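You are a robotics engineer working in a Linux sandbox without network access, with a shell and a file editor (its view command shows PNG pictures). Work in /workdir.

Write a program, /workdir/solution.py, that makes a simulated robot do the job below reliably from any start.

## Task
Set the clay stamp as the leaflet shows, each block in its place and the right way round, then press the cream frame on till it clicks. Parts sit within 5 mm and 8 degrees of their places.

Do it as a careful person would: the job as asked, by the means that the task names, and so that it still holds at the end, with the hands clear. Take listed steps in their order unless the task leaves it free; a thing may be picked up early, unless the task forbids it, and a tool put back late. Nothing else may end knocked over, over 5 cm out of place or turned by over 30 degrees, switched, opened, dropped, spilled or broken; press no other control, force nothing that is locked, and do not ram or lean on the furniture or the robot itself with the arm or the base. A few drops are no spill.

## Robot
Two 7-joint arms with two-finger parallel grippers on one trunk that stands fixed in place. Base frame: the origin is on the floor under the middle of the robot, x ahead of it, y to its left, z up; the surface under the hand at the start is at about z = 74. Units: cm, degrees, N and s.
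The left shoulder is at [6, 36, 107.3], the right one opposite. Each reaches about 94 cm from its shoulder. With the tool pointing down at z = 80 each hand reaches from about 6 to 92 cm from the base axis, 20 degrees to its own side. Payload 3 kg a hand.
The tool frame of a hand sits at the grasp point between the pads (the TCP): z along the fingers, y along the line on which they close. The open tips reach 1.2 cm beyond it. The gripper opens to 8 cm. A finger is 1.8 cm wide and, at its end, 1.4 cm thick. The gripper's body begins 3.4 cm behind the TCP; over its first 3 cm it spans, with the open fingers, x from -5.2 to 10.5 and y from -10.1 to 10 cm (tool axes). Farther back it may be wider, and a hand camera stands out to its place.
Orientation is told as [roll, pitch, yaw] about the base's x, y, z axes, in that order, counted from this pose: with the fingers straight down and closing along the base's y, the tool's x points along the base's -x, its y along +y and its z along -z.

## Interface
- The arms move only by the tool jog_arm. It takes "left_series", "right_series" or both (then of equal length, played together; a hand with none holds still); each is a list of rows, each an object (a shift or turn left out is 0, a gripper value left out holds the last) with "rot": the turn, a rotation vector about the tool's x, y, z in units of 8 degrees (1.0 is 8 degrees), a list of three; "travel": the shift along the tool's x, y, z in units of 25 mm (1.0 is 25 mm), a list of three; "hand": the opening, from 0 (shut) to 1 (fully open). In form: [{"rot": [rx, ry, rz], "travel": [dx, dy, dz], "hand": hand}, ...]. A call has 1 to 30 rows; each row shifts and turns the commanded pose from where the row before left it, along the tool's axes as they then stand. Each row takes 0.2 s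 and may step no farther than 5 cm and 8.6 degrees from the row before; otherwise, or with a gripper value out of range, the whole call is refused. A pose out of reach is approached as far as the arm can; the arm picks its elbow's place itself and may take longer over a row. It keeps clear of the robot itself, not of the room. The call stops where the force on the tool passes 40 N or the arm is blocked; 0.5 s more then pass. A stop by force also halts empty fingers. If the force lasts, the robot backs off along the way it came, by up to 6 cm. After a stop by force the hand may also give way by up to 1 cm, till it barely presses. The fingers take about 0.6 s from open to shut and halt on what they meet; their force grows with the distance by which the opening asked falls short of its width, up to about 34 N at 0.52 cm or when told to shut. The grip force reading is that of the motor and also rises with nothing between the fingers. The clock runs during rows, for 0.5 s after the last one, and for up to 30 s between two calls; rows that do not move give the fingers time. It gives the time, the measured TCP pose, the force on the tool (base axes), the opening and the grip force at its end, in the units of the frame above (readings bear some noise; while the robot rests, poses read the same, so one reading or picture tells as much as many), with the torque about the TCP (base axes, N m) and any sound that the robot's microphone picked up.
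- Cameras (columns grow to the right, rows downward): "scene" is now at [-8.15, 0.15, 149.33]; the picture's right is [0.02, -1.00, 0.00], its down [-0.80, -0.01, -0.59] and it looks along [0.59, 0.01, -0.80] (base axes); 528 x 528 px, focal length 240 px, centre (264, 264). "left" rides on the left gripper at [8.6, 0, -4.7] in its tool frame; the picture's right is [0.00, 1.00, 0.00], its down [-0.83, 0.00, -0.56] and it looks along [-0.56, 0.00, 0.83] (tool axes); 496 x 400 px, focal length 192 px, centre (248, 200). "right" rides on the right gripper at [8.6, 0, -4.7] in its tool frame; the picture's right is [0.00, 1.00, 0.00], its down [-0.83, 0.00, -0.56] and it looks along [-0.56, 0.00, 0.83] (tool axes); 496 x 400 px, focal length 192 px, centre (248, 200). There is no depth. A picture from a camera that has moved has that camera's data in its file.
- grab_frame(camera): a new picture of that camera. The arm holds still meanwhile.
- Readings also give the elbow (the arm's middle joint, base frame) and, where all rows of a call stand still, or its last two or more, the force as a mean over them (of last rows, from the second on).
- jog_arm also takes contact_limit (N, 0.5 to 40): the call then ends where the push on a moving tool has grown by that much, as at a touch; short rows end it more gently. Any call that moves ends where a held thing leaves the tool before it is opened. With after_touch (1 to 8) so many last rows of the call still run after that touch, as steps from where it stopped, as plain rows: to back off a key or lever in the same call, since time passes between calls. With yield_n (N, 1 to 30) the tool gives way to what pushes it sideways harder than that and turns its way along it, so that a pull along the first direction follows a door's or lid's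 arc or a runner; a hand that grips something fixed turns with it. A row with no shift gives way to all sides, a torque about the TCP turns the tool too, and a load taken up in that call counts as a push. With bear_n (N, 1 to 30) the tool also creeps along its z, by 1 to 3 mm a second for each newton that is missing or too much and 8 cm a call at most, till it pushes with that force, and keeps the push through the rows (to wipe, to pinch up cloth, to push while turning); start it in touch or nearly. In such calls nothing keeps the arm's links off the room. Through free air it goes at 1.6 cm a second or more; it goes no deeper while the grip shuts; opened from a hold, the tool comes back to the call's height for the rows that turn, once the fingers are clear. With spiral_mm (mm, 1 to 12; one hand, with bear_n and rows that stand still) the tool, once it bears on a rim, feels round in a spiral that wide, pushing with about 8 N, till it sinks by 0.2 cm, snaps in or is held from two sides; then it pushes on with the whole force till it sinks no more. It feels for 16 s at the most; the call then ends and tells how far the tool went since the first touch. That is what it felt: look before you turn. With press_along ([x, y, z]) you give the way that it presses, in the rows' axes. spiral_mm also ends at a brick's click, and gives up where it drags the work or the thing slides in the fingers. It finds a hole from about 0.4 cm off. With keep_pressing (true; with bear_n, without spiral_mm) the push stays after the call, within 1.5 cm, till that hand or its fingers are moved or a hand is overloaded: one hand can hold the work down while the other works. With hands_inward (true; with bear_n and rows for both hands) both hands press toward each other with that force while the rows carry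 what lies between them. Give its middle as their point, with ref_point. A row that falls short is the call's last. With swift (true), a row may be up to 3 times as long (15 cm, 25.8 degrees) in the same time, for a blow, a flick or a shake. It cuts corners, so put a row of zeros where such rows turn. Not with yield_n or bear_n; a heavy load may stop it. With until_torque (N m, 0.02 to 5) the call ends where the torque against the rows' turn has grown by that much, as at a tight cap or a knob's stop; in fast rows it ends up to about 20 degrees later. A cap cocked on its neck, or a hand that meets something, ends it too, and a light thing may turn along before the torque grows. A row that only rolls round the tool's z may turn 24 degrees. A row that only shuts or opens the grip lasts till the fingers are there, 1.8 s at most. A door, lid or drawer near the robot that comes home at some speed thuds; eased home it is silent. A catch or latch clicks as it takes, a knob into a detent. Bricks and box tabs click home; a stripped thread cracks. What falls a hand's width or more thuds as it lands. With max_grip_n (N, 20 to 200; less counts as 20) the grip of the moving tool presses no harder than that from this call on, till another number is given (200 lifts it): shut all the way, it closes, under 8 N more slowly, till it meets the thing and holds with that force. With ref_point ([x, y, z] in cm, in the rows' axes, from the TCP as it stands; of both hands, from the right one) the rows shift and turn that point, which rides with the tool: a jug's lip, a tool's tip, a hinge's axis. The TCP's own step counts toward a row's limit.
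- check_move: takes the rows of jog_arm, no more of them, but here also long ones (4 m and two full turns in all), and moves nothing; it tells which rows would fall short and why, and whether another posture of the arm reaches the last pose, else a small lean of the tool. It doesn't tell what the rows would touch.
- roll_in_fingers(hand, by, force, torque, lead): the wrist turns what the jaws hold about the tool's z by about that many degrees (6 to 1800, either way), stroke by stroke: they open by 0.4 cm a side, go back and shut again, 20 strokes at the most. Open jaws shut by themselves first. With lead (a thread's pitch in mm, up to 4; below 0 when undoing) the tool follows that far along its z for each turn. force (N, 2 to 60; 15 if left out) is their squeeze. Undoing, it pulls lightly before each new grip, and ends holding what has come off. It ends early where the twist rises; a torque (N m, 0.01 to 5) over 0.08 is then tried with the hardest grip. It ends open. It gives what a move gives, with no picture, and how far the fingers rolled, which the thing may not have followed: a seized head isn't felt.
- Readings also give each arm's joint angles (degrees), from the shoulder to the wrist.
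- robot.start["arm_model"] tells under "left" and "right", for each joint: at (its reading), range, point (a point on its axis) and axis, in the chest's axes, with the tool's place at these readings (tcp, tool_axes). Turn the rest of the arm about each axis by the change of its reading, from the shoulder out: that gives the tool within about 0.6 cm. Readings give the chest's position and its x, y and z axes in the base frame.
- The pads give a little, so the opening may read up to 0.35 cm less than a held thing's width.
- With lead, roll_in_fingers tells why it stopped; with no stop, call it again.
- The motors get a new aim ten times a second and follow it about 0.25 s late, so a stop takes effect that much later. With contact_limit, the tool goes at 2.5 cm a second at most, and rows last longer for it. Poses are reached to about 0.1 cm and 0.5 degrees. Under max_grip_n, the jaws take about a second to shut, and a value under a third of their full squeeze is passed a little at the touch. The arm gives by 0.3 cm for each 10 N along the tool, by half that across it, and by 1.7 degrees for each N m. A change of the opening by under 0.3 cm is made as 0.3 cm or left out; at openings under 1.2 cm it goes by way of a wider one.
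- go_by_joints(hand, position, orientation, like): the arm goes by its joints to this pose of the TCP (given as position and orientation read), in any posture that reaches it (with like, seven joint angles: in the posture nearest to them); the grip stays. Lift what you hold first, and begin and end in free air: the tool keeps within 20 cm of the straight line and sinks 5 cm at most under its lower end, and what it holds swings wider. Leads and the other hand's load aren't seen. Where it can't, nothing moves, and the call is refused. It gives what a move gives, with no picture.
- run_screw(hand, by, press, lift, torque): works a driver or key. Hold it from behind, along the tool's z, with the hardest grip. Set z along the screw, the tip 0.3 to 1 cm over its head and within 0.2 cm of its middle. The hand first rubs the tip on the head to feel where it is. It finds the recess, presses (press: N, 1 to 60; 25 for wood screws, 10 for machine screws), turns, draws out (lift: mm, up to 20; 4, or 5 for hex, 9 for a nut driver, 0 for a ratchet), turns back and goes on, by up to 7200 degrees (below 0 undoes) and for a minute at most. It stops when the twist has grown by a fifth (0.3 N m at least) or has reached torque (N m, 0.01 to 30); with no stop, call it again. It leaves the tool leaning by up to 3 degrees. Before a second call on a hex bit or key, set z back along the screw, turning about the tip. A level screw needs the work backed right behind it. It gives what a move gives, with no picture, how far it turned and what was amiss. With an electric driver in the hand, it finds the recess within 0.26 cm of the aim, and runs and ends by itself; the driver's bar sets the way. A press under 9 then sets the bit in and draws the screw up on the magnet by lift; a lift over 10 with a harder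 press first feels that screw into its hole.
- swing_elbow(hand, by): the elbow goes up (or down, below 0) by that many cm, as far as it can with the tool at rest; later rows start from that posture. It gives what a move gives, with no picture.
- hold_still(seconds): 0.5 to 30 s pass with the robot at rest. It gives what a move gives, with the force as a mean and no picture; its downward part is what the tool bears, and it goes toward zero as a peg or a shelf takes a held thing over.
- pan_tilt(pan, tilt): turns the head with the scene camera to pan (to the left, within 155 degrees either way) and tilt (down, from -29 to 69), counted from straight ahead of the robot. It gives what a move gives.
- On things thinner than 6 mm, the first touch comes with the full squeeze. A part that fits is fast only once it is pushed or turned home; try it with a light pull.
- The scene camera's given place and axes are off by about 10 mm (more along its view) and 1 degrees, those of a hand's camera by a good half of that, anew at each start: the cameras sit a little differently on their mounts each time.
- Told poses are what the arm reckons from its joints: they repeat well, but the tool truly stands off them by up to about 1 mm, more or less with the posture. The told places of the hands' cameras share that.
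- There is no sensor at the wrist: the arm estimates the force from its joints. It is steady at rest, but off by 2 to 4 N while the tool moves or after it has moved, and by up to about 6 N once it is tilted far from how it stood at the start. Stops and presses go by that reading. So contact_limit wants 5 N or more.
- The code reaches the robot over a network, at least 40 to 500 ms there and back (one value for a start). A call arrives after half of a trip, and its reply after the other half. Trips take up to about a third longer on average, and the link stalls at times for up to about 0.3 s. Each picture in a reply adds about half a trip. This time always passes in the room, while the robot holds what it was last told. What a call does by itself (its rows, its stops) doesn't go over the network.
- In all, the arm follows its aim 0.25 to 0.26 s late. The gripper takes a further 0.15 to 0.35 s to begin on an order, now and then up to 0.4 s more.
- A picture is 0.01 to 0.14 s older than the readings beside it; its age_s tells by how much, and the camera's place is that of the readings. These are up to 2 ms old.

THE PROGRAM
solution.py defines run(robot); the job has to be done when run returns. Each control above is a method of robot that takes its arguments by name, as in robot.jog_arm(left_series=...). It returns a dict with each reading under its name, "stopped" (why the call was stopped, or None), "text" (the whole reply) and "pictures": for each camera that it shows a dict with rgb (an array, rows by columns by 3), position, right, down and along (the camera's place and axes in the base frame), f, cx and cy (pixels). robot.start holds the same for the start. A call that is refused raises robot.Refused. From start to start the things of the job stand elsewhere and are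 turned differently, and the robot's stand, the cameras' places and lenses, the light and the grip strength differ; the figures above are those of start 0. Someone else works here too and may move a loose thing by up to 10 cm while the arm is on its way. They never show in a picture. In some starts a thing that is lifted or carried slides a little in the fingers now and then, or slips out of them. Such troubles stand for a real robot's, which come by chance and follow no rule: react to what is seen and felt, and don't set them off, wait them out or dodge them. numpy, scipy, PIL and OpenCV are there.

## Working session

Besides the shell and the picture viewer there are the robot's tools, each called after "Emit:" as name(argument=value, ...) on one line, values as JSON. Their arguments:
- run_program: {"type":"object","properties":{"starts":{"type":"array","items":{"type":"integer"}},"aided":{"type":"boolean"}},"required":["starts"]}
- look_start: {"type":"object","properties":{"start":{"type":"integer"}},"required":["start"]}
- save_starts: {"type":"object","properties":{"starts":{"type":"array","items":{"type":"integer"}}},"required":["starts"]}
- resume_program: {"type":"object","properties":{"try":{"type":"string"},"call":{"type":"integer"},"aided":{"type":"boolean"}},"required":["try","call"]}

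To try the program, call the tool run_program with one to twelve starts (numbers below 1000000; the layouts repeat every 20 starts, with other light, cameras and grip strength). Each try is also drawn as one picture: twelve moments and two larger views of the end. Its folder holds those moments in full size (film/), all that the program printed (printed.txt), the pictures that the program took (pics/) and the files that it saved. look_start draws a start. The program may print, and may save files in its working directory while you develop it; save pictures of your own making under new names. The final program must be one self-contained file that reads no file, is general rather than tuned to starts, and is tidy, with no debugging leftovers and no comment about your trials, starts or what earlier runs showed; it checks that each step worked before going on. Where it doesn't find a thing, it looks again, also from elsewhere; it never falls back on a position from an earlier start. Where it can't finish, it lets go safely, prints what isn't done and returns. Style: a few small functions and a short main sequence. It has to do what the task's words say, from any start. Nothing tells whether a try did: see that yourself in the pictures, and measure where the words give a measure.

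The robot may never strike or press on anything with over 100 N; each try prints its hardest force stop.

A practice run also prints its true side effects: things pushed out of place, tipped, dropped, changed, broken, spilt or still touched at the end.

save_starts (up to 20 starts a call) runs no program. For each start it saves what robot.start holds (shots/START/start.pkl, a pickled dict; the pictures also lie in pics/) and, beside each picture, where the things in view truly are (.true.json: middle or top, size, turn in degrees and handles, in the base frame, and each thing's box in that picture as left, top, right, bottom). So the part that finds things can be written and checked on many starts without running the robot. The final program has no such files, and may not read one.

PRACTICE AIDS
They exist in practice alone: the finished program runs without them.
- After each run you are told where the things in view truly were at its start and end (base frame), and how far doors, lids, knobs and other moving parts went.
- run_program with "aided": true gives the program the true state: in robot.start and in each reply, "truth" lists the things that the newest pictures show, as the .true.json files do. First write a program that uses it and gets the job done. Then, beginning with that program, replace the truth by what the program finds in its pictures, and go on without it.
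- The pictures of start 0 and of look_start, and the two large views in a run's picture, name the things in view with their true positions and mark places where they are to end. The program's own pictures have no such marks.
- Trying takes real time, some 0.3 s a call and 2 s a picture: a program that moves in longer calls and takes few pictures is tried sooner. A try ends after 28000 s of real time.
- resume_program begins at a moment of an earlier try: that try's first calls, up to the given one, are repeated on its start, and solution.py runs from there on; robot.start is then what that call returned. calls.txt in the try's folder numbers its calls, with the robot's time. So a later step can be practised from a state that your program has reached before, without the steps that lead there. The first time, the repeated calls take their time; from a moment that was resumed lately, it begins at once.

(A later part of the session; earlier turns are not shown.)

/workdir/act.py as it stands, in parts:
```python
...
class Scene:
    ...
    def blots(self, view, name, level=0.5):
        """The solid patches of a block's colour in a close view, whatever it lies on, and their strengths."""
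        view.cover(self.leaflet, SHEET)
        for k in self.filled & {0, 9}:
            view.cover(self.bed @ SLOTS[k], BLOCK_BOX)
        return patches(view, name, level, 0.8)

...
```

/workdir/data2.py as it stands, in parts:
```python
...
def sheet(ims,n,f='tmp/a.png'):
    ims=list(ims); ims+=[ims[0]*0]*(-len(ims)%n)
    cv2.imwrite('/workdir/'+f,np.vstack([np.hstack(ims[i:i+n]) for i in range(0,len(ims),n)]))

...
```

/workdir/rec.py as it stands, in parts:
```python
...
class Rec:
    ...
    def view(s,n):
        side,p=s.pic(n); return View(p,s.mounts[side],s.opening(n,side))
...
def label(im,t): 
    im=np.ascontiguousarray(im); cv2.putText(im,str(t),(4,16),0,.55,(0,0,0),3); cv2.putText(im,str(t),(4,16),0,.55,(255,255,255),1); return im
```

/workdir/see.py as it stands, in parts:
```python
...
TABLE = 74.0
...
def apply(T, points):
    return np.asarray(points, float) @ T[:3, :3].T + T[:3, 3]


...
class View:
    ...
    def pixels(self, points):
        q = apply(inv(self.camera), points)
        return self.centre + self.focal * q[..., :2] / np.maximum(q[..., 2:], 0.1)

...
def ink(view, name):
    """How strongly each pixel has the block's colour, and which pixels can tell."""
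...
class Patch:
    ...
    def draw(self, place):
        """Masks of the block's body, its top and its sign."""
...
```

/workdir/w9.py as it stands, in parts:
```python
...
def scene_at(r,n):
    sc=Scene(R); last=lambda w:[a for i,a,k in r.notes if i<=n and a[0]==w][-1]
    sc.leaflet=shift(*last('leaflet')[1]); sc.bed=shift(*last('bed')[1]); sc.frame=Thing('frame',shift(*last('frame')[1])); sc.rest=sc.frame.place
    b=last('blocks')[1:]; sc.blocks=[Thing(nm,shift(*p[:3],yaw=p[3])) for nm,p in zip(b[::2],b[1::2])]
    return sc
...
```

View /workdir/tmp/a.png

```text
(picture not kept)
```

```bash
cd /workdir && cat see.py
```

```text
"""Sets the clay stamp's blocks into the steel bed as the leaflet shows and presses the frame on.

The hand cameras find the bed, the frame and the leaflet by their edges, and the blocks by colour and outline.
Each block is taken by whichever hand can bring it to its place, checked in the fingers, lowered into the channel
and slid up to its neighbour. The row is read back before the frame goes on. Whenever a step fails, the hands
put down what they hold, the table is looked over afresh and the work goes on from what is seen.
"""
import contextlib
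import functools
import itertools

import cv2
import numpy as np
from numpy.linalg import inv, norm
from scipy.optimize import least_squares, minimize, nnls
from scipy.signal import find_peaks
from scipy.spatial.transform import Rotation
from scipy.stats import siegelslopes

TABLE = 74.0


# ---------------------------------------------------------------- poses (4 x 4; cm and degrees)

def pose(at=(0, 0, 0), turn=(0, 0, 0)):
    T = np.eye(4)
    T[:3, :3], T[:3, 3] = Rotation.from_euler("xyz", turn, degrees=True).as_matrix(), at
    return T


def shift(x=0, y=0, z=0, roll=0, pitch=0, yaw=0):
    return pose((x, y, z), (roll, pitch, yaw))


def parts(T):
    """x, y, z, roll, pitch and yaw of a pose."""
    return np.append(T[:3, 3], Rotation.from_matrix(T[:3, :3]).as_euler("xyz", degrees=True))


def apply(T, points):
    return np.asarray(points, float) @ T[:3, :3].T + T[:3, 3]


def lean(T):
    return np.degrees(np.arccos(min(abs(T[2, 2]), 1)))


def grid(*axes):
    return np.array(list(itertools.product(*axes)), float)


# ---------------------------------------------------------------- shapes of the parts

def rectangle(hx, hy, z, cut):
    return ([[(cut - hx, y, z), (hx - cut, y, z)] for y in (-hy, hy)]
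            + [[(x, cut - hy, z), (x, hy - cut, z)] for x in (-hx, hx)])


def arc(rx, ry, x=0, y=0, start=0, end=360, n=17):
    a = np.radians(np.linspace(start, end, n))
    return np.column_stack([x + rx * np.cos(a), y + ry * np.sin(a)])


def box(hx, hy, low, high, x=0, y=0):
    return grid((x - hx, x + hx), (y - hy, y + hy), (low, high))


def walls(hx, hy, ix, iy, low, high):
    return ([box(hx, (hy - iy) / 2, low, high, y=s * (hy + iy) / 2) for s in (-1, 1)]
            + [box((hx - ix) / 2, hy, low, high, x=s * (hx + ix) / 2) for s in (-1, 1)])


class Shape:
    """Points along a thing's edges, and the boxes that make up its body."""

    def __init__(self, lines, boxes=()):
        points, tangents = [], []
        for a, b in np.array(lines, float):
            n = round(7 * norm(b - a) ** 0.5)
            points += [a + (b - a) * (i + 0.5) / n for i in range(n)]
            tangents += [(b - a) / norm(b - a)] * n
        self.points, self.tangents, self.boxes = np.array(points), np.array(tangents), list(boxes)


PAD = np.array([[(.93, 4, .9), (.93, 4.8, .9)], [(.93, 4.89, .8), (.93, 4.89, -.4)],
                [(.8, 4.89, -.51), (-.8, 4.89, -.51)], [(-.93, 4.8, -.51), (-.93, 4.1, -.51)],
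                [(-.93, 4.91, -.74), (-.93, 5.57, -2.02)], [(.93, 5.38, .8), (.93, 5.38, -.4)]])
FINGERS = Shape([*PAD, *PAD * (1, -1, 1)])
FINGER_BODY = [box(1, .75, -.6, 1.15, y=.7), np.vstack([box(1, .35, -.6, -.5, y=1.1), box(1, .55, -2.2, -2, y=2.1)]),
               box(1.1, .9, -4, -2, y=1.85)]
CAMERA = pose((8.56, 0, -4.7), (-34.22, 0, 90))
HOLES = [np.pad(arc(.47, .47, x, n=11)[i:i + 2], ((0, 0), (0, 1)), constant_values=1.2)
         for x in (-10.45, 10.45) for i in range(10)]
BED = Shape(rectangle(11.6, 2.97, 2, .6) + rectangle(9.06, 1.54, 1.97, .1) + rectangle(9.08, 1.555, 1.2, .1),
            walls(11.5, 2.9, 9.1, 1.58, 0, 1.94))
FRAME = Shape(rectangle(11.6, 2.5, 1.17, .6) + rectangle(9.15, 1.28, 1.2, .1) + rectangle(9.15, 1.28, 0, .1) + HOLES,
              walls(11.5, 2.4, 9.18, 1.31, .03, 1.15))
FRAME_RESTS = ([shift(z=z) for z in (0, 1.2, 2.3, 4.35)]
               + [shift(z=2.5 * abs(np.sin(np.radians(roll))), roll=roll) for roll in (15, -15, 30, -30, 45, -45)])
FLAT_SLACK, FRAME_SLACK = (1, 1, 0, 0, 0, 2), (1, 1, .3, 5, 2, 2)
SHEET = np.array([(-21, 12.4, 26.5), (-21, 0, 0), (21, 0, 0), (21, 12.4, 26.5)])
LEAFLET = Shape(list(zip(SHEET, SHEET[1:])))

# The signs as seen from above (mirrored), and each block's hue in degrees and depth of colour.
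STROKES = {
    "I": [[(0, -.8), (0, .8)]],
    "T": [[(0, -.8), (0, .8)], [(-.5, .8), (.5, .8)]],
    "V": [[(-.5, .8), (0, -.8), (.5, .8)]],
    "A": [[(-.5, -.8), (0, .8), (.5, -.8)], [(-.33, -.3), (.33, -.3)]],
    "E": [[(-.5, .8), (.5, .8), (.5, -.8), (-.5, -.8)], [(.5, 0), (-.3, 0)]],
    "R": [[(.5, -.8), (.5, .8), *arc(.42, .4, 0, .4, 90, 270, 7), (.5, 0)], [(.05, 0), (-.5, -.8)]],
    "C": [arc(.55, .8, -.05, 0, -135, 135)],
    "O": [arc(.48, .85)],
}
SIGNS = {name: np.array([[(*(end + dot), z) for end in ends for dot in arc(.16, .16, n=9) for z in (2.9, 3.15)]
                         for line in lines for ends in zip(line, line[1:])]) for name, lines in STROKES.items()}
RAYS = [[*arc(1, 1, 0, 0, a - 22.5, a + 22.5, 3) * [[.38], [.76], [.38]], (0, 0)] for a in range(0, 360, 45)]
SIGNS["star"] = np.array([[(*dot, z) for dot in ray for z in (2.9, 3.15)] for ray in RAYS])
HUES = {"E": (83, 1.05), "R": (59, .75), "C": (31, .68), "O": (-12, .37),
        "V": (-62, .43), "I": (-110, .6), "T": (-146, .58), "A": (163, .41)}
FOOT = np.vstack([box(.76, 1.37, 0, 0), box(.885, 1.5, .13, .7)])
BODY = np.vstack([box(.885, 1.2, .7, 2.7), box(.76, 1.08, 2.85, 2.85)])
TOP = box(.82, 1.14, 2.8, 2.8)


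# ---------------------------------------------------------------- pictures

class View:
    """A hand camera's picture, where it was taken from, and the pixels that show the table."""

    def __init__(self, picture, mounts, opening):
        told = np.eye(4)
        told[:3, :3] = Rotation.from_matrix(np.array([picture[k] for k in ("right", "down", "along")]).T).as_matrix()
        told[:3, 3] = picture["position"]
        self.tool = told @ inv(mounts[0])
        self.camera = self.tool @ mounts[1]
        self.focal, self.centre = picture["f"], np.array([picture["cx"], picture["cy"]]) - 0.5
        self.rgb = cv2.GaussianBlur(np.asarray(picture["rgb"], np.float32), (0, 0), 0.6)
        self.tone = np.log(self.rgb + 25)
        self.free = np.ones(self.rgb.shape[:2], np.uint8)
        if opening is not None:
            for piece, side in itertools.product(FINGER_BODY, (-1, 1)):
                self.cover(self.tool, (piece + (0, opening / 2, 0)) * (1, side, 1))
            self.cover(self.tool, box(2.2, 10, -4, -3.4))

    def colours(self):
        """Each pixel's lightness and its colour as a complex number, both counted from the table's."""
        spots = grid(range(28, 90, 2), range(-45, 45, 2), [TABLE])
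        spots = spots[self.sees(spots)]
        table = np.median(sample(self.rgb, self.pixels(spots)) if len(spots) else self.rgb.reshape(-1, 3), axis=0)
        tone = np.log((self.rgb + 12) / (table + 12))
        return tone.mean(2), tone @ np.array([.707 + .408j, -.707 + .408j, -.816j], np.complex64)

    def pixels(self, points):
        q = apply(inv(self.camera), points)
        return self.centre + self.focal * q[..., :2] / np.maximum(q[..., 2:], 0.1)

    def ground(self, uv, z):
        """Where the rays of these pixels meet the height z."""
        ray = np.insert((np.asarray(uv) - self.centre) / self.focal, 2, 1, axis=-1) @ self.camera[:3, :3].T
        return self.camera[:3, 3] + ray * (z - self.camera[2, 3]) / np.minimum(ray[..., 2:], -1e-3)

    def cover(self, place, corners):
        hull = cv2.convexHull(self.pixels(apply(place, corners)).astype(np.int32))
        cv2.fillConvexPoly(self.free, hull, 0)
        cv2.polylines(self.free, [hull], True, 0, 4)

    def sees(self, points, solids=()):
        uv = self.pixels(points)
        seen = ((uv > 3) & (uv < 2 * self.centre - 3)).all(1) & (sample(self.free, uv)[:, 0] > 0)
        for place, boxes in solids:
            start = apply(inv(place), points)
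            ray = apply(inv(place), self.camera[:3, 3]) - start + 1e-9
            for corners in boxes:
                a, b = (corners.min(0) - start) / ray, (corners.max(0) - start) / ray
                near, far = np.minimum(a, b).max(1), np.maximum(a, b).min(1)
                seen &= (near > far) | (far < 0) | (near > 1)
        return seen


def sample(image, uv):
    spots = uv.reshape(-1, uv.shape[-2], 2).astype(np.float32)
    return cv2.remap(image, spots, None, cv2.INTER_LINEAR).reshape(*uv.shape[:-1], -1)


# ---------------------------------------------------------------- finding things by their edges

def search(shape, view, spots, turns, blur, count=1):
    """The poses, out of all spots with all turns, at which most of the shape's edges lie along the picture's."""
    slope = cv2.Sobel(view.tone, -1, 1, 0) + 1j * cv2.Sobel(view.tone, -1, 0, 1)
    field = view.free * (slope ** 2).sum(2) / ((abs(slope) ** 2).sum(2) + 0.3 ** 2)
    field = cv2.GaussianBlur(np.dstack([field.real, field.imag]).astype(np.float32), (0, 0), blur)
    pick, scores = np.linspace(0, len(shape.points) - 1, 48).astype(int), []
    for turn in turns:
        back = (inv(view.camera) @ pose(turn=turn))[:3, :3].T
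        q = apply(inv(view.camera), spots).astype(np.float32)[:, None] + (shape.points[pick] @ back).astype(np.float32)
        flat, t = (q[..., 0] + 1j * q[..., 1]) / np.maximum(q[..., 2], 0.1), shape.tangents[pick] @ back
        along = (t[:, 0] + 1j * t[:, 1]).astype(np.complex64) - flat * t[:, 2].astype(np.float32) + 1e-6
        edges = sample(field, view.centre + view.focal * np.dstack([flat.real, flat.imag]))
        scores.append(-((edges[..., 0] + 1j * edges[..., 1]) * along.conj() / along).real.sum(1))
    best, score, turn = [], np.max(scores, axis=0), np.argmax(scores, axis=0)
    for _ in range(count):
        i = np.argmax(score)
        best.append(pose(spots[i], turns[turn[i]]))
        score[norm(spots - spots[i], axis=1) < 4] = -np.inf
    return best


def find_edges(view, shape, place, radius, solids):
    """For each visible point of the shape, the picture's edge nearby: its pixel, normal and strength."""
    points = apply(place, shape.points)
    seen = np.flatnonzero(view.sees(points, [(place, shape.boxes), *solids]))
    if not len(seen):
        return seen, np.zeros((0, 2)), np.zeros((0, 2)), np.zeros(0)
    uv = view.pixels(points[seen])
    along = view.pixels(apply(place, (shape.points + 0.01 * shape.tangents)[seen])) - uv
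    along /= norm(along, axis=1, keepdims=True) + 1e-9
    normal = along[:, ::-1] * (1, -1)
    offsets = np.arange(-radius - 1, radius + 1.1, 0.5)
    line = uv[:, None] + offsets[:, None] * normal[:, None]
    profile = sum(sample(view.tone, line + t * along[:, None]) for t in (-1, 0, 1)) / 3
    slope = norm(profile[:, 2:] - profile[:, :-2], axis=2)
    before, middle, after = slope[:, :-2], slope[:, 1:-1], slope[:, 2:]
    offsets = offsets[2:-2] + 0.25 * np.clip((after - before) / (2 * middle - before - after + 1e-9), -1, 1)
    strength = (middle >= np.maximum(before, after)) * middle ** 2 / (middle ** 2 + 0.06 ** 2)
    best = np.arange(len(seen)), np.argmax(strength * np.exp(-(offsets / radius) ** 2), axis=1)
    return seen, uv + offsets[best][:, None] * normal, normal, strength[best]


def fit(shape, place, views, slack, radii=(6, 4, 3, 2, 2), solids=()):
    """Pulls the shape onto the pictures' edges. Gives its pose and the share of its edges that match."""
    slack, x = np.array(slack, float), np.zeros(6)
    free = np.flatnonzero(slack)

    def misses(x):
        points = apply(place @ shift(*x), shape.points)
        return np.concatenate([((view.pixels(points[i]) - at) * normal).sum(1)
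                               for view, (i, at, normal, _) in zip(views, found)])

    for radius in radii:
        found = [find_edges(view, shape, place @ shift(*x), radius, solids) for view in views]
        strength, miss = np.concatenate([f[3] for f in found]), misses(x)
        slopes = np.array([misses(x + 1e-3 * np.eye(6)[k]) - miss for k in free]).T / 1e-3
        step = np.zeros(len(free))
        for _ in range(8):
            weighted = slopes.T * strength / (1 + ((miss + slopes @ step) / (radius / 4)) ** 2) ** 2
            step = np.linalg.solve(weighted @ slopes + np.diag(slack[free] ** -2),
                                   -weighted @ miss - x[free] / slack[free] ** 2)
        x[free] += step
    return place @ shift(*x), np.sum(strength * np.exp(-misses(x) ** 2)) / max(len(miss), 60)


def calibrate(pictures, tools):
    """Where a camera is told to sit on its hand, and where it really does, going by the open fingers that it sees."""
    told = CAMERA.copy()
    told[:3, 3] = np.mean([apply(inv(tool), picture["position"]) for picture, tool in zip(pictures, tools)], axis=0)
    view = View(dict(pictures[0], rgb=np.mean([p["rgb"] for p in pictures], axis=0)), (told, told), None)
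    view.camera = CAMERA
    offsets = grid(np.linspace(-1.4, 1.4, 27), np.linspace(-1.4, 1.4, 27), np.linspace(-3, 3, 41)) @ CAMERA[:3, :3].T
    start, = search(FINGERS, view, offsets, [(0, 0, 0)], 1.2)
    fingers, share = fit(FINGERS, start, [view], (1, 1, 1, .8, .8, .8), (4, 3, 2, 2))
    return (told, inv(fingers) @ CAMERA), share


def home_in(shape, near, view, slack=FLAT_SLACK, reach=2):
    """Fits a shape that lies roughly at a pose. Gives its pose and the share of its edges that match."""
    x, y, z, roll, pitch, yaw = parts(near)
    steps, turns = np.linspace(-reach, reach, 17), grid([roll], [pitch], yaw + np.linspace(-3, 3, 9) * reach)
    start, = search(shape, view, grid(x + steps, y + steps, [z]), turns, 1)
    return fit(shape, start, [view], slack, (3, 2, 2))


def find_leaflet(views):
    spots, turns = grid(np.arange(68, 104, .8), np.arange(-30, 22, 1.2), [TABLE]), grid([0], [0], range(-114, -65, 3))
    return max((fit(LEAFLET, home_in(LEAFLET, near, view)[0], views, FLAT_SLACK, (4, 3, 3))
                for view in views for near in search(LEAFLET, view, spots, turns, 2, 2)), key=lambda t: t[1])[0]


def steel(view, place):
    """How much bluer than the table a long part's rails are: about 1 for the bed and 0 for the frame."""
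    rails = view.pixels(apply(place, grid(range(-9, 10), (-2, 2), [1.6])))
    return np.clip(-np.median(sample(view.colours[1].imag.astype(np.float32), rails)) / 0.08 - 0.7, 0, 1)


def find_long_parts(views):
    """The poses of the bed and the frame, each still open to a half turn."""
    spots, turns = grid(np.arange(30, 92, 1), np.arange(-32, 32, 1), [TABLE]), grid([0], [0], range(0, 180, 6))
    hints = [(view, near) for view in views for near in search(BED, view, spots, turns, 2.5, 3)]

    def best(shape, rest, slack, tint):
        tries = [(share * view.sees(apply(place, shape.points)).mean() + tint * steel(view, place), place, view)
                 for view, near in hints for place, share in [home_in(shape, near @ rest, view, slack)]]
        _, place, view = max(tries, key=lambda t: t[0])
        place, share = fit(shape, place, views, slack)
        return share + tint * steel(view, place) - lean(place) / 500, place
    frames = [best(FRAME, rest, FRAME_SLACK, -0.2) for rest in FRAME_RESTS]
    return best(BED, np.eye(4), FLAT_SLACK, 0.2)[1], max(frames, key=lambda t: t[0])[1]


def stripe_side(view, bed):
    """The bed's pose turned so that the red stripe is on its -y wall, told from a view of either wall."""
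    side = np.sign(apply(inv(bed), view.camera[:3, 3])[1])
    wall = view.pixels(apply(bed, grid(range(-5, 6), [3 * side], [1.5])))
    red = np.median(sample(view.colours[1].real.astype(np.float32), wall)) > 0.22
    return bed if red == (side < 0) else bed @ shift(yaw=180)


# ---------------------------------------------------------------- finding blocks by colour and outline

def ink(view, name):
    """How strongly each pixel has the block's colour, and which pixels can tell."""
    light, colour = view.colours
    if name == "star":
        return -light - 1.5 * colour.imag, view.free * cv2.erode((abs(colour) < 0.3).astype(np.uint8), np.ones((4, 4)))
    hue, depth = HUES[name]
    turned = colour * np.exp(-1j * np.radians(hue))
    spread = abs(np.angle(turned + 0.1, deg=True))
    return np.clip(turned.real / depth * np.clip((21 - spread) / 9, 0, 1), 0, 0.8), view.free


def patches(view, name, level=0.33, thick=0):
    """The spots over the table with a patch of the block's colour and size, at least so thick, and their strengths."""
    def square(side):
        return np.ones([2 * round(side / 2 * view.focal / (view.camera[2, 3] - TABLE)) + 1] * 2)
    image, valid = ink(view, name)
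    if name == "star":
        image = cv2.morphologyEx(image, cv2.MORPH_TOPHAT, square(5)) - 0.2
    inked = cv2.morphologyEx((image > level) * valid, cv2.MORPH_OPEN, np.ones((2, 2)))
    closed = cv2.morphologyEx(inked, cv2.MORPH_CLOSE, square(0.7 + thick))
    mask = cv2.morphologyEx(closed, cv2.MORPH_OPEN, square(thick))
    count, labels, stats, centres = cv2.connectedComponentsWithStats(mask)
    for i, spot in zip(range(1, count), view.ground(centres[1:], TABLE + 1.5)):
        size = stats[i, 4] * (apply(inv(view.camera), spot)[2] / view.focal) ** 2
        depths = image[(labels == i) & (inked > 0)]
        if 1.5 < size < 25 and len(depths) > stats[i, 4] / 3 and spot[0] > 24 and abs(spot[1]) < 52:
            yield spot, np.percentile(depths, 60)


class Patch:
    """The part of a picture round a block, to be compared with drawings of that block."""

    def __init__(self, view, name, middle):
        self.view, self.name = view, name
        uv = view.pixels(middle + box(2, 2, -2, 2))
        self.corner = np.clip(uv.min(0), 0, 2 * view.centre - 8).astype(int)
        self.size = np.clip(uv.max(0), self.corner + 8, 2 * view.centre).astype(int) - self.corner
        window = tuple(slice(a, a + n) for a, n in zip(self.corner[::-1], self.size[::-1]))
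        self.ink, self.valid = (image[window].astype(np.float32) for image in ink(view, name))
        self.seen = self.detail(self.ink)

    def detail(self, image):
        """The image without its slow shading."""
        blur = min(self.size.max() / 16, 4)
        total, weight = (cv2.GaussianBlur(m, (0, 0), blur) for m in (image * self.valid, self.valid))
        return self.valid * (image - total / (weight + 1e-6))

    def draw(self, place):
        """Masks of the block's body, its top and its sign."""
        body, top, sign = np.zeros((3, *4 * self.size[::-1]), np.uint8)
        outlines = [(body, FOOT), (body, BODY)]
        if apply(inv(place), self.view.camera[:3, 3])[2] > 3.2:
            outlines += [(top, TOP), *((sign, stroke) for stroke in SIGNS[self.name])]
        for mask, corners in outlines:
            dots = (self.view.pixels(apply(place, corners)) - self.corner + 0.5) * 64 - 8
            cv2.fillConvexPoly(mask, cv2.convexHull(dots.astype(np.int32)), 255, shift=4)
        masks = [cv2.resize(m, self.size, interpolation=cv2.INTER_AREA) for m in (body & ~sign, top & ~sign, sign)]
        return [cv2.GaussianBlur(mask / np.float32(255), (0, 0), 0.9) for mask in masks]

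    def likeness(self, place):
        """How much of the patch the block explains at this pose, from 0 to 1."""
        masks = self.draw(place)
        body, top, sign = (self.detail(mask).ravel() for mask in masks)
        shadings = [body, body - 0.7 * top, body + top, body + sign * (0.7 if self.name == "E" else -1)]
        _, rest = nnls(np.column_stack(shadings), self.seen.ravel())
        filled = np.sum(masks[0] * self.valid * self.ink) / (np.sum(masks[0] * self.valid) + 1)
        return (1 - (rest / (norm(self.seen) + 1e-6)) ** 2) * np.clip(filled / 0.4, 0, 1)

    def slide(self, place):
        """The pose shifted level to where its drawing best matches the patch, and how well it does."""
        drawing, reach = self.detail(self.draw(place)[0]), self.size.max() // 6
        _, best, _, at = cv2.minMaxLoc(cv2.matchTemplate(np.pad(self.seen, reach), drawing, cv2.TM_CCORR))
        middle = apply(place, (0, 0, 1.5))
        moved = self.view.ground(self.view.pixels(middle) + at - reach, middle[2])
        return pose(moved - middle) @ place, best / (norm(drawing) + 1e-6)

    def refine(self, place, steps, axes=None):
        """Climbs to the best pose nearby; steps are the first moves tried along and about the given axes."""
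        axes = pose(apply(place, (0, 0, 1.5))) if axes is None else axes
        moves = np.diag(np.array(steps, float))[np.flatnonzero(steps)]

        def moved(x):
            return axes @ shift(*x @ moves) @ inv(axes) @ place
        best = minimize(lambda x: -self.likeness(moved(x)), np.zeros(len(moves)), method="Nelder-Mead",
                        options=dict(initial_simplex=np.eye(len(moves) + 1, len(moves), -1), xatol=0.05, fatol=1e-3))
        return moved(best.x), -best.fun


def find_block(view, name, spot, rests):
    """The best pose of a block with its middle near a spot, resting in one of these ways, and its likeness."""
    patch, tries = Patch(view, name, spot), []
    for rest, half in itertools.product(rests, (0, 180)):
        starts = [patch.slide(shift(*spot[:2], TABLE, yaw=half + yaw) @ rest) for yaw in range(0, 180, 12)]
        tries.append(patch.refine(max(starts, key=lambda t: t[1])[0], (.15, .15, 0, 0, 0, 6)))
    return max(tries, key=lambda t: t[1])


def held_block(view, place):
    """How a block has slid and tipped in the fingers, from where its near face begins and ends; None if unseen."""
    eye = apply(inv(place), view.camera[:3, 3])
    face, heights = 0.885 * np.sign(eye[0]), np.arange(-2.6, 4, 0.02)
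    strip = view.pixels(apply(place, grid([face], np.linspace(-.9, .9, 9), heights)))
    tone = sample(view.tone, strip).reshape(9, -1, 3).mean(0)
    step = tone[6:] - tone[:-6]
    low = max((h for h in heights[3 + find_peaks(norm(step, axis=1), 0.12)[0]] if h < 1), default=None)
    if low is None:
        return None
    darkening = (0.02 - step.mean(1)) * np.exp(-((heights[3:-3] - low - 2.8) / 0.35) ** 2)
    high, axes = heights[3 + np.argmax(darkening)], inv(place) @ view.tool

    def moved(x):
        return axes @ shift(x=x[0], z=x[1], pitch=x[2]) @ inv(axes)

    def misses(x):
        rays = apply(moved(x), [(face * .97, 0, .1), (face * .86, 0, 2.85)]) - eye
        return np.append((eye[2] + rays[:, 2] * (face - eye[0]) / rays[:, 0] - (low, high)) / 0.05, x / (.05, 1, 2))
    return place @ moved(least_squares(misses, np.zeros(3)).x)


def read_sign(view, place, name, aside):
    """How well the sign of a block near this pose matches, and how far along x and y from the pose it lies."""
    xs, ys = np.arange(-1.5, 1.51, .05), np.arange(-1.1 - aside, 1.11 + aside, .05)
    seen = sample(view.tone, view.pixels(apply(place, grid(xs, ys, [3.15]))).reshape(len(xs), -1, 2)).mean(2)
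    drawing = np.zeros((33, 45), np.float32)
    for stroke in SIGNS[name]:
        dots = np.int32(np.round(stroke[:, 1::-1] / .05 + (22, 16)))
        cv2.fillConvexPoly(drawing, cv2.convexHull(dots), -1 if name == "E" else 1)
    around = np.float32(cv2.GaussianBlur(abs(drawing), (0, 0), 3) > 0.04)
    matches = cv2.matchTemplate(seen, cv2.GaussianBlur(drawing, (0, 0), 2), cv2.TM_CCOEFF_NORMED, mask=around)
    _, match, _, (j, i) = cv2.minMaxLoc(np.nan_to_num(matches, posinf=0))
    return match, xs[i + 16], ys[j + 22]
```

```bash
cd /workdir && cat rec.py w9.py | head -90; cat devdrop.py; ls runs | sed 's/_start.*//' | uniq -c | tr '\n' ' '
```

```text
from data2 import *
from job import *
import see, act, job
class Rec:
    def __init__(s, pat):
        s.dir=sorted(glob.glob(f'/workdir/runs/{pat}'))[-1]; d=pickle.load(open(s.dir+'/record.pkl','rb')); s.calls,s.notes,s.start=d['calls'],d['notes'],d['start']
        s.mounts={k[:-6]:v for _,_,kw in s.notes for k,v in kw.items() if k.endswith('_mount')}
        for side,m in s.mounts.items():
            if not isinstance(m,tuple):
                T=CAMERA.copy(); T[:3,3]=np.median([apply(inv(pose(c[2][side+'_position'],c[2][side+'_orientation'])@DOWN),s.calls[n-1][2]['pictures'][side]['position']) for n in s.pics() for c in [s.calls[n-2]] if s.calls[n-1][1]['camera']==side and c[0]=='jog_arm'],0); s.mounts[side]=(T,m)
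    def pic(s,n):
        name,k,r=s.calls[n-1]; side=k['camera']; p=r['pictures'][side]
        return side,dict(p,rgb=cv2.imdecode(p['rgb'],1))
    def opening(s,n,side):
        for name,k,r in s.calls[:n][::-1]:
            if isinstance(r,dict) and side+'_opening' in r: return r[side+'_opening']
    def view(s,n):
        side,p=s.pic(n); return View(p,s.mounts[side],s.opening(n,side))
    def at(s,word,n=None): return [(i,a,k) for i,a,k in s.notes if a and isinstance(a[0],str) and a[0].startswith(word) and n in(None,i)]
    def pics(s): return [i+1 for i,c in enumerate(s.calls) if c[0]=='grab_frame']
def label(im,t): 
    im=np.ascontiguousarray(im); cv2.putText(im,str(t),(4,16),0,.55,(0,0,0),3); cv2.putText(im,str(t),(4,16),0,.55,(255,255,255),1); return im
from rec import *
class R: start=pickle.load(open('shots/0/start.pkl','rb'))
def scene_at(r,n):
    sc=Scene(R); last=lambda w:[a for i,a,k in r.notes if i<=n and a[0]==w][-1]
    sc.leaflet=shift(*last('leaflet')[1]); sc.bed=shift(*last('bed')[1]); sc.frame=Thing('frame',shift(*last('frame')[1])); sc.rest=sc.frame.place
    b=last('blocks')[1:]; sc.blocks=[Thing(nm,shift(*p[:3],yaw=p[3])) for nm,p in zip(b[::2],b[1::2])]
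    return sc
if __name__=='__main__':
    r=Rec('014_start78'); sc=scene_at(r,121); t=sc.blocks[0]; t.place=shift(50.6,-27.4,75.6,98.5,0,154.9); sol=sc.solids(t)
    for g in list(block_grips(1))[-8:]:
        T=t.place@g.tool
        if lean(T)<60 and T[2,2]<0: print(parts(g.tool@DOWN).round(),'lean',lean(T).round(),[(round(a.strain(T),1),round(a.twist(T))) for a in sc.arms],apply(T,HAND)[:,2].min()-74,apply(T,g.fingers)[:,2].min()-74,clearance(apply(T,HAND),sol),clearance(apply(T,g.fingers),sol))
    ims=[]
    for s in (63,73,65,78):
        r=Rec(f'014_start{s}'); n=r.at('blocks')[-1][0]; v=r.view(n); im,val=ink(v,'star')
        width = 2 * round(2.5 * v.focal / (v.camera[2, 3] - TABLE)) + 1
        th=cv2.morphologyEx(im, cv2.MORPH_TOPHAT, np.ones((width, width)))
        ims.append(np.hstack([np.clip(x*val/2,0,1)[::-1,::-1][170:300]*255 for x in (im,th)]).astype(np.uint8))
    sheet(ims,1)


# ---- test only: let go of each part once, to practise the recovery
import sys as _sys
_move, _dropped, _rng = Arm.move, set(), np.random.default_rng()
_ONLY = __ONLY__


def _drop_move(self, *goals, **k):
    caller = _sys._getframe(1).f_code.co_name
    if self.load is not None and self.load.name in _ONLY and caller in ("lower_in", "travel"):
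        key = (self.load.name, len(_sys._getframe(1).f_locals.get("scene", _sys._getframe(1).f_locals.get("self")).filled))
        if key not in _dropped and _rng.random() < (0.15 + 0.5 * (key[0] == "frame") if caller == "travel" else 1 if "contact_limit" in k else 0.65):
            _dropped.add(key)
            poses = self.way(goals, 0.5)
            _move(self, poses[int(_rng.uniform(0.3 if "contact_limit" not in k else 0, 0.8 if "contact_limit" in k else 1) * len(poses))], step=3)
            self.fingers(self.width + 0.8); self.fingers(0)
            note("DROP", key, caller, parts(self.aim @ inv(self.grip)))
            raise Trouble("test drop")
    return _move(self, *goals, **k)


Arm.move = _drop_move

_note, _since = note, [0]


def note(*a, **k):
    _note(*a, **k)
    if a[0] in ("DROP", "slid"):
        _since[0] = 0
    if a[0] == "TROUBLE":
        _since[0] += 1
        if _since[0] > 4:
            _since[0] = -99
            raise RuntimeError("stuck")
      1 002       1 003       1 004      10 005      10 006       1 007       1 008       1 009       2 010       1 011       4 012      10 013       4 014      10 015       1 016       1 017       1 018       4 019       4 020       4 021       6 022       6 023       1 024       1 025      10 026      10 027      12 028 
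```

```bash
cd /workdir && cat > a1.py <<'E'
from w9 import *
r=Rec('028_start150'); ims=[]
for n in (174,176,178,284):
    sc=scene_at(r,n); sc.filled={5,6,7,8,9}; v=r.view(n)
    b=list(sc.blots(v,'star',0.5))+list(sc.blots(v,'star',0.3))
    im,val=ink(v,'star')
    w=2*round(2.5*v.focal/(v.camera[2,3]-TABLE))+1
    th=cv2.morphologyEx(im,cv2.MORPH_TOPHAT,np.ones((w,w)))-0.2
    g=np.dstack([np.clip(th*val/1.5,0,1)*255]*3).astype(np.uint8); g[(th*val>.5),0]=200
    for p,s in b:
        cv2.circle(g,tuple(int(x) for x in v.pixels(p)),4,(0,255,0),-1)
    print(n,[(apply(inv(sc.bed),p).round(1),round(s,2)) for p,s in b])
    ims+= [label(draw(v,[],k=1),n), np.ascontiguousarray(g[::-1,::-1])]
sheet(ims,4)
E
python a1.py
```

```text
174 [(array([-7.2,  0.1,  1.5]), np.float32(0.62)), (array([1.5, 0.9, 1.5]), np.float32(0.82)), (array([34.5, 29.1,  1.5]), np.float32(1.56)), (array([34.4, 28.8,  1.5]), np.float32(1.56))]
176 [(array([ 3.2, -1.5,  1.5]), np.float32(1.0)), (array([-5.2,  0.5,  1.5]), np.float32(0.79)), (array([ 9.7, 32.2,  1.5]), np.float32(0.79)), (array([ 3.3, -1.6,  1.5]), np.float32(1.0)), (array([-5.3,  0.5,  1.5]), np.float32(0.56)), (array([-9. ,  0.7,  1.5]), np.float32(0.61))]
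178 [(array([-7.2, -0.1,  1.5]), np.float32(0.79)), (array([2.6, 0.8, 1.5]), np.float32(0.71)), (array([-7.2, -0.1,  1.5]), np.float32(0.63)), (array([3.3, 1.4, 1.5]), np.float32(0.63))]
284 [(array([-6.5,  0.3,  1.5]), np.float32(0.68)), (array([-0.2,  0.1,  1.5]), np.float32(0.77)), (array([  0.5, -11.8,   1.5]), np.float32(0.39))]
```

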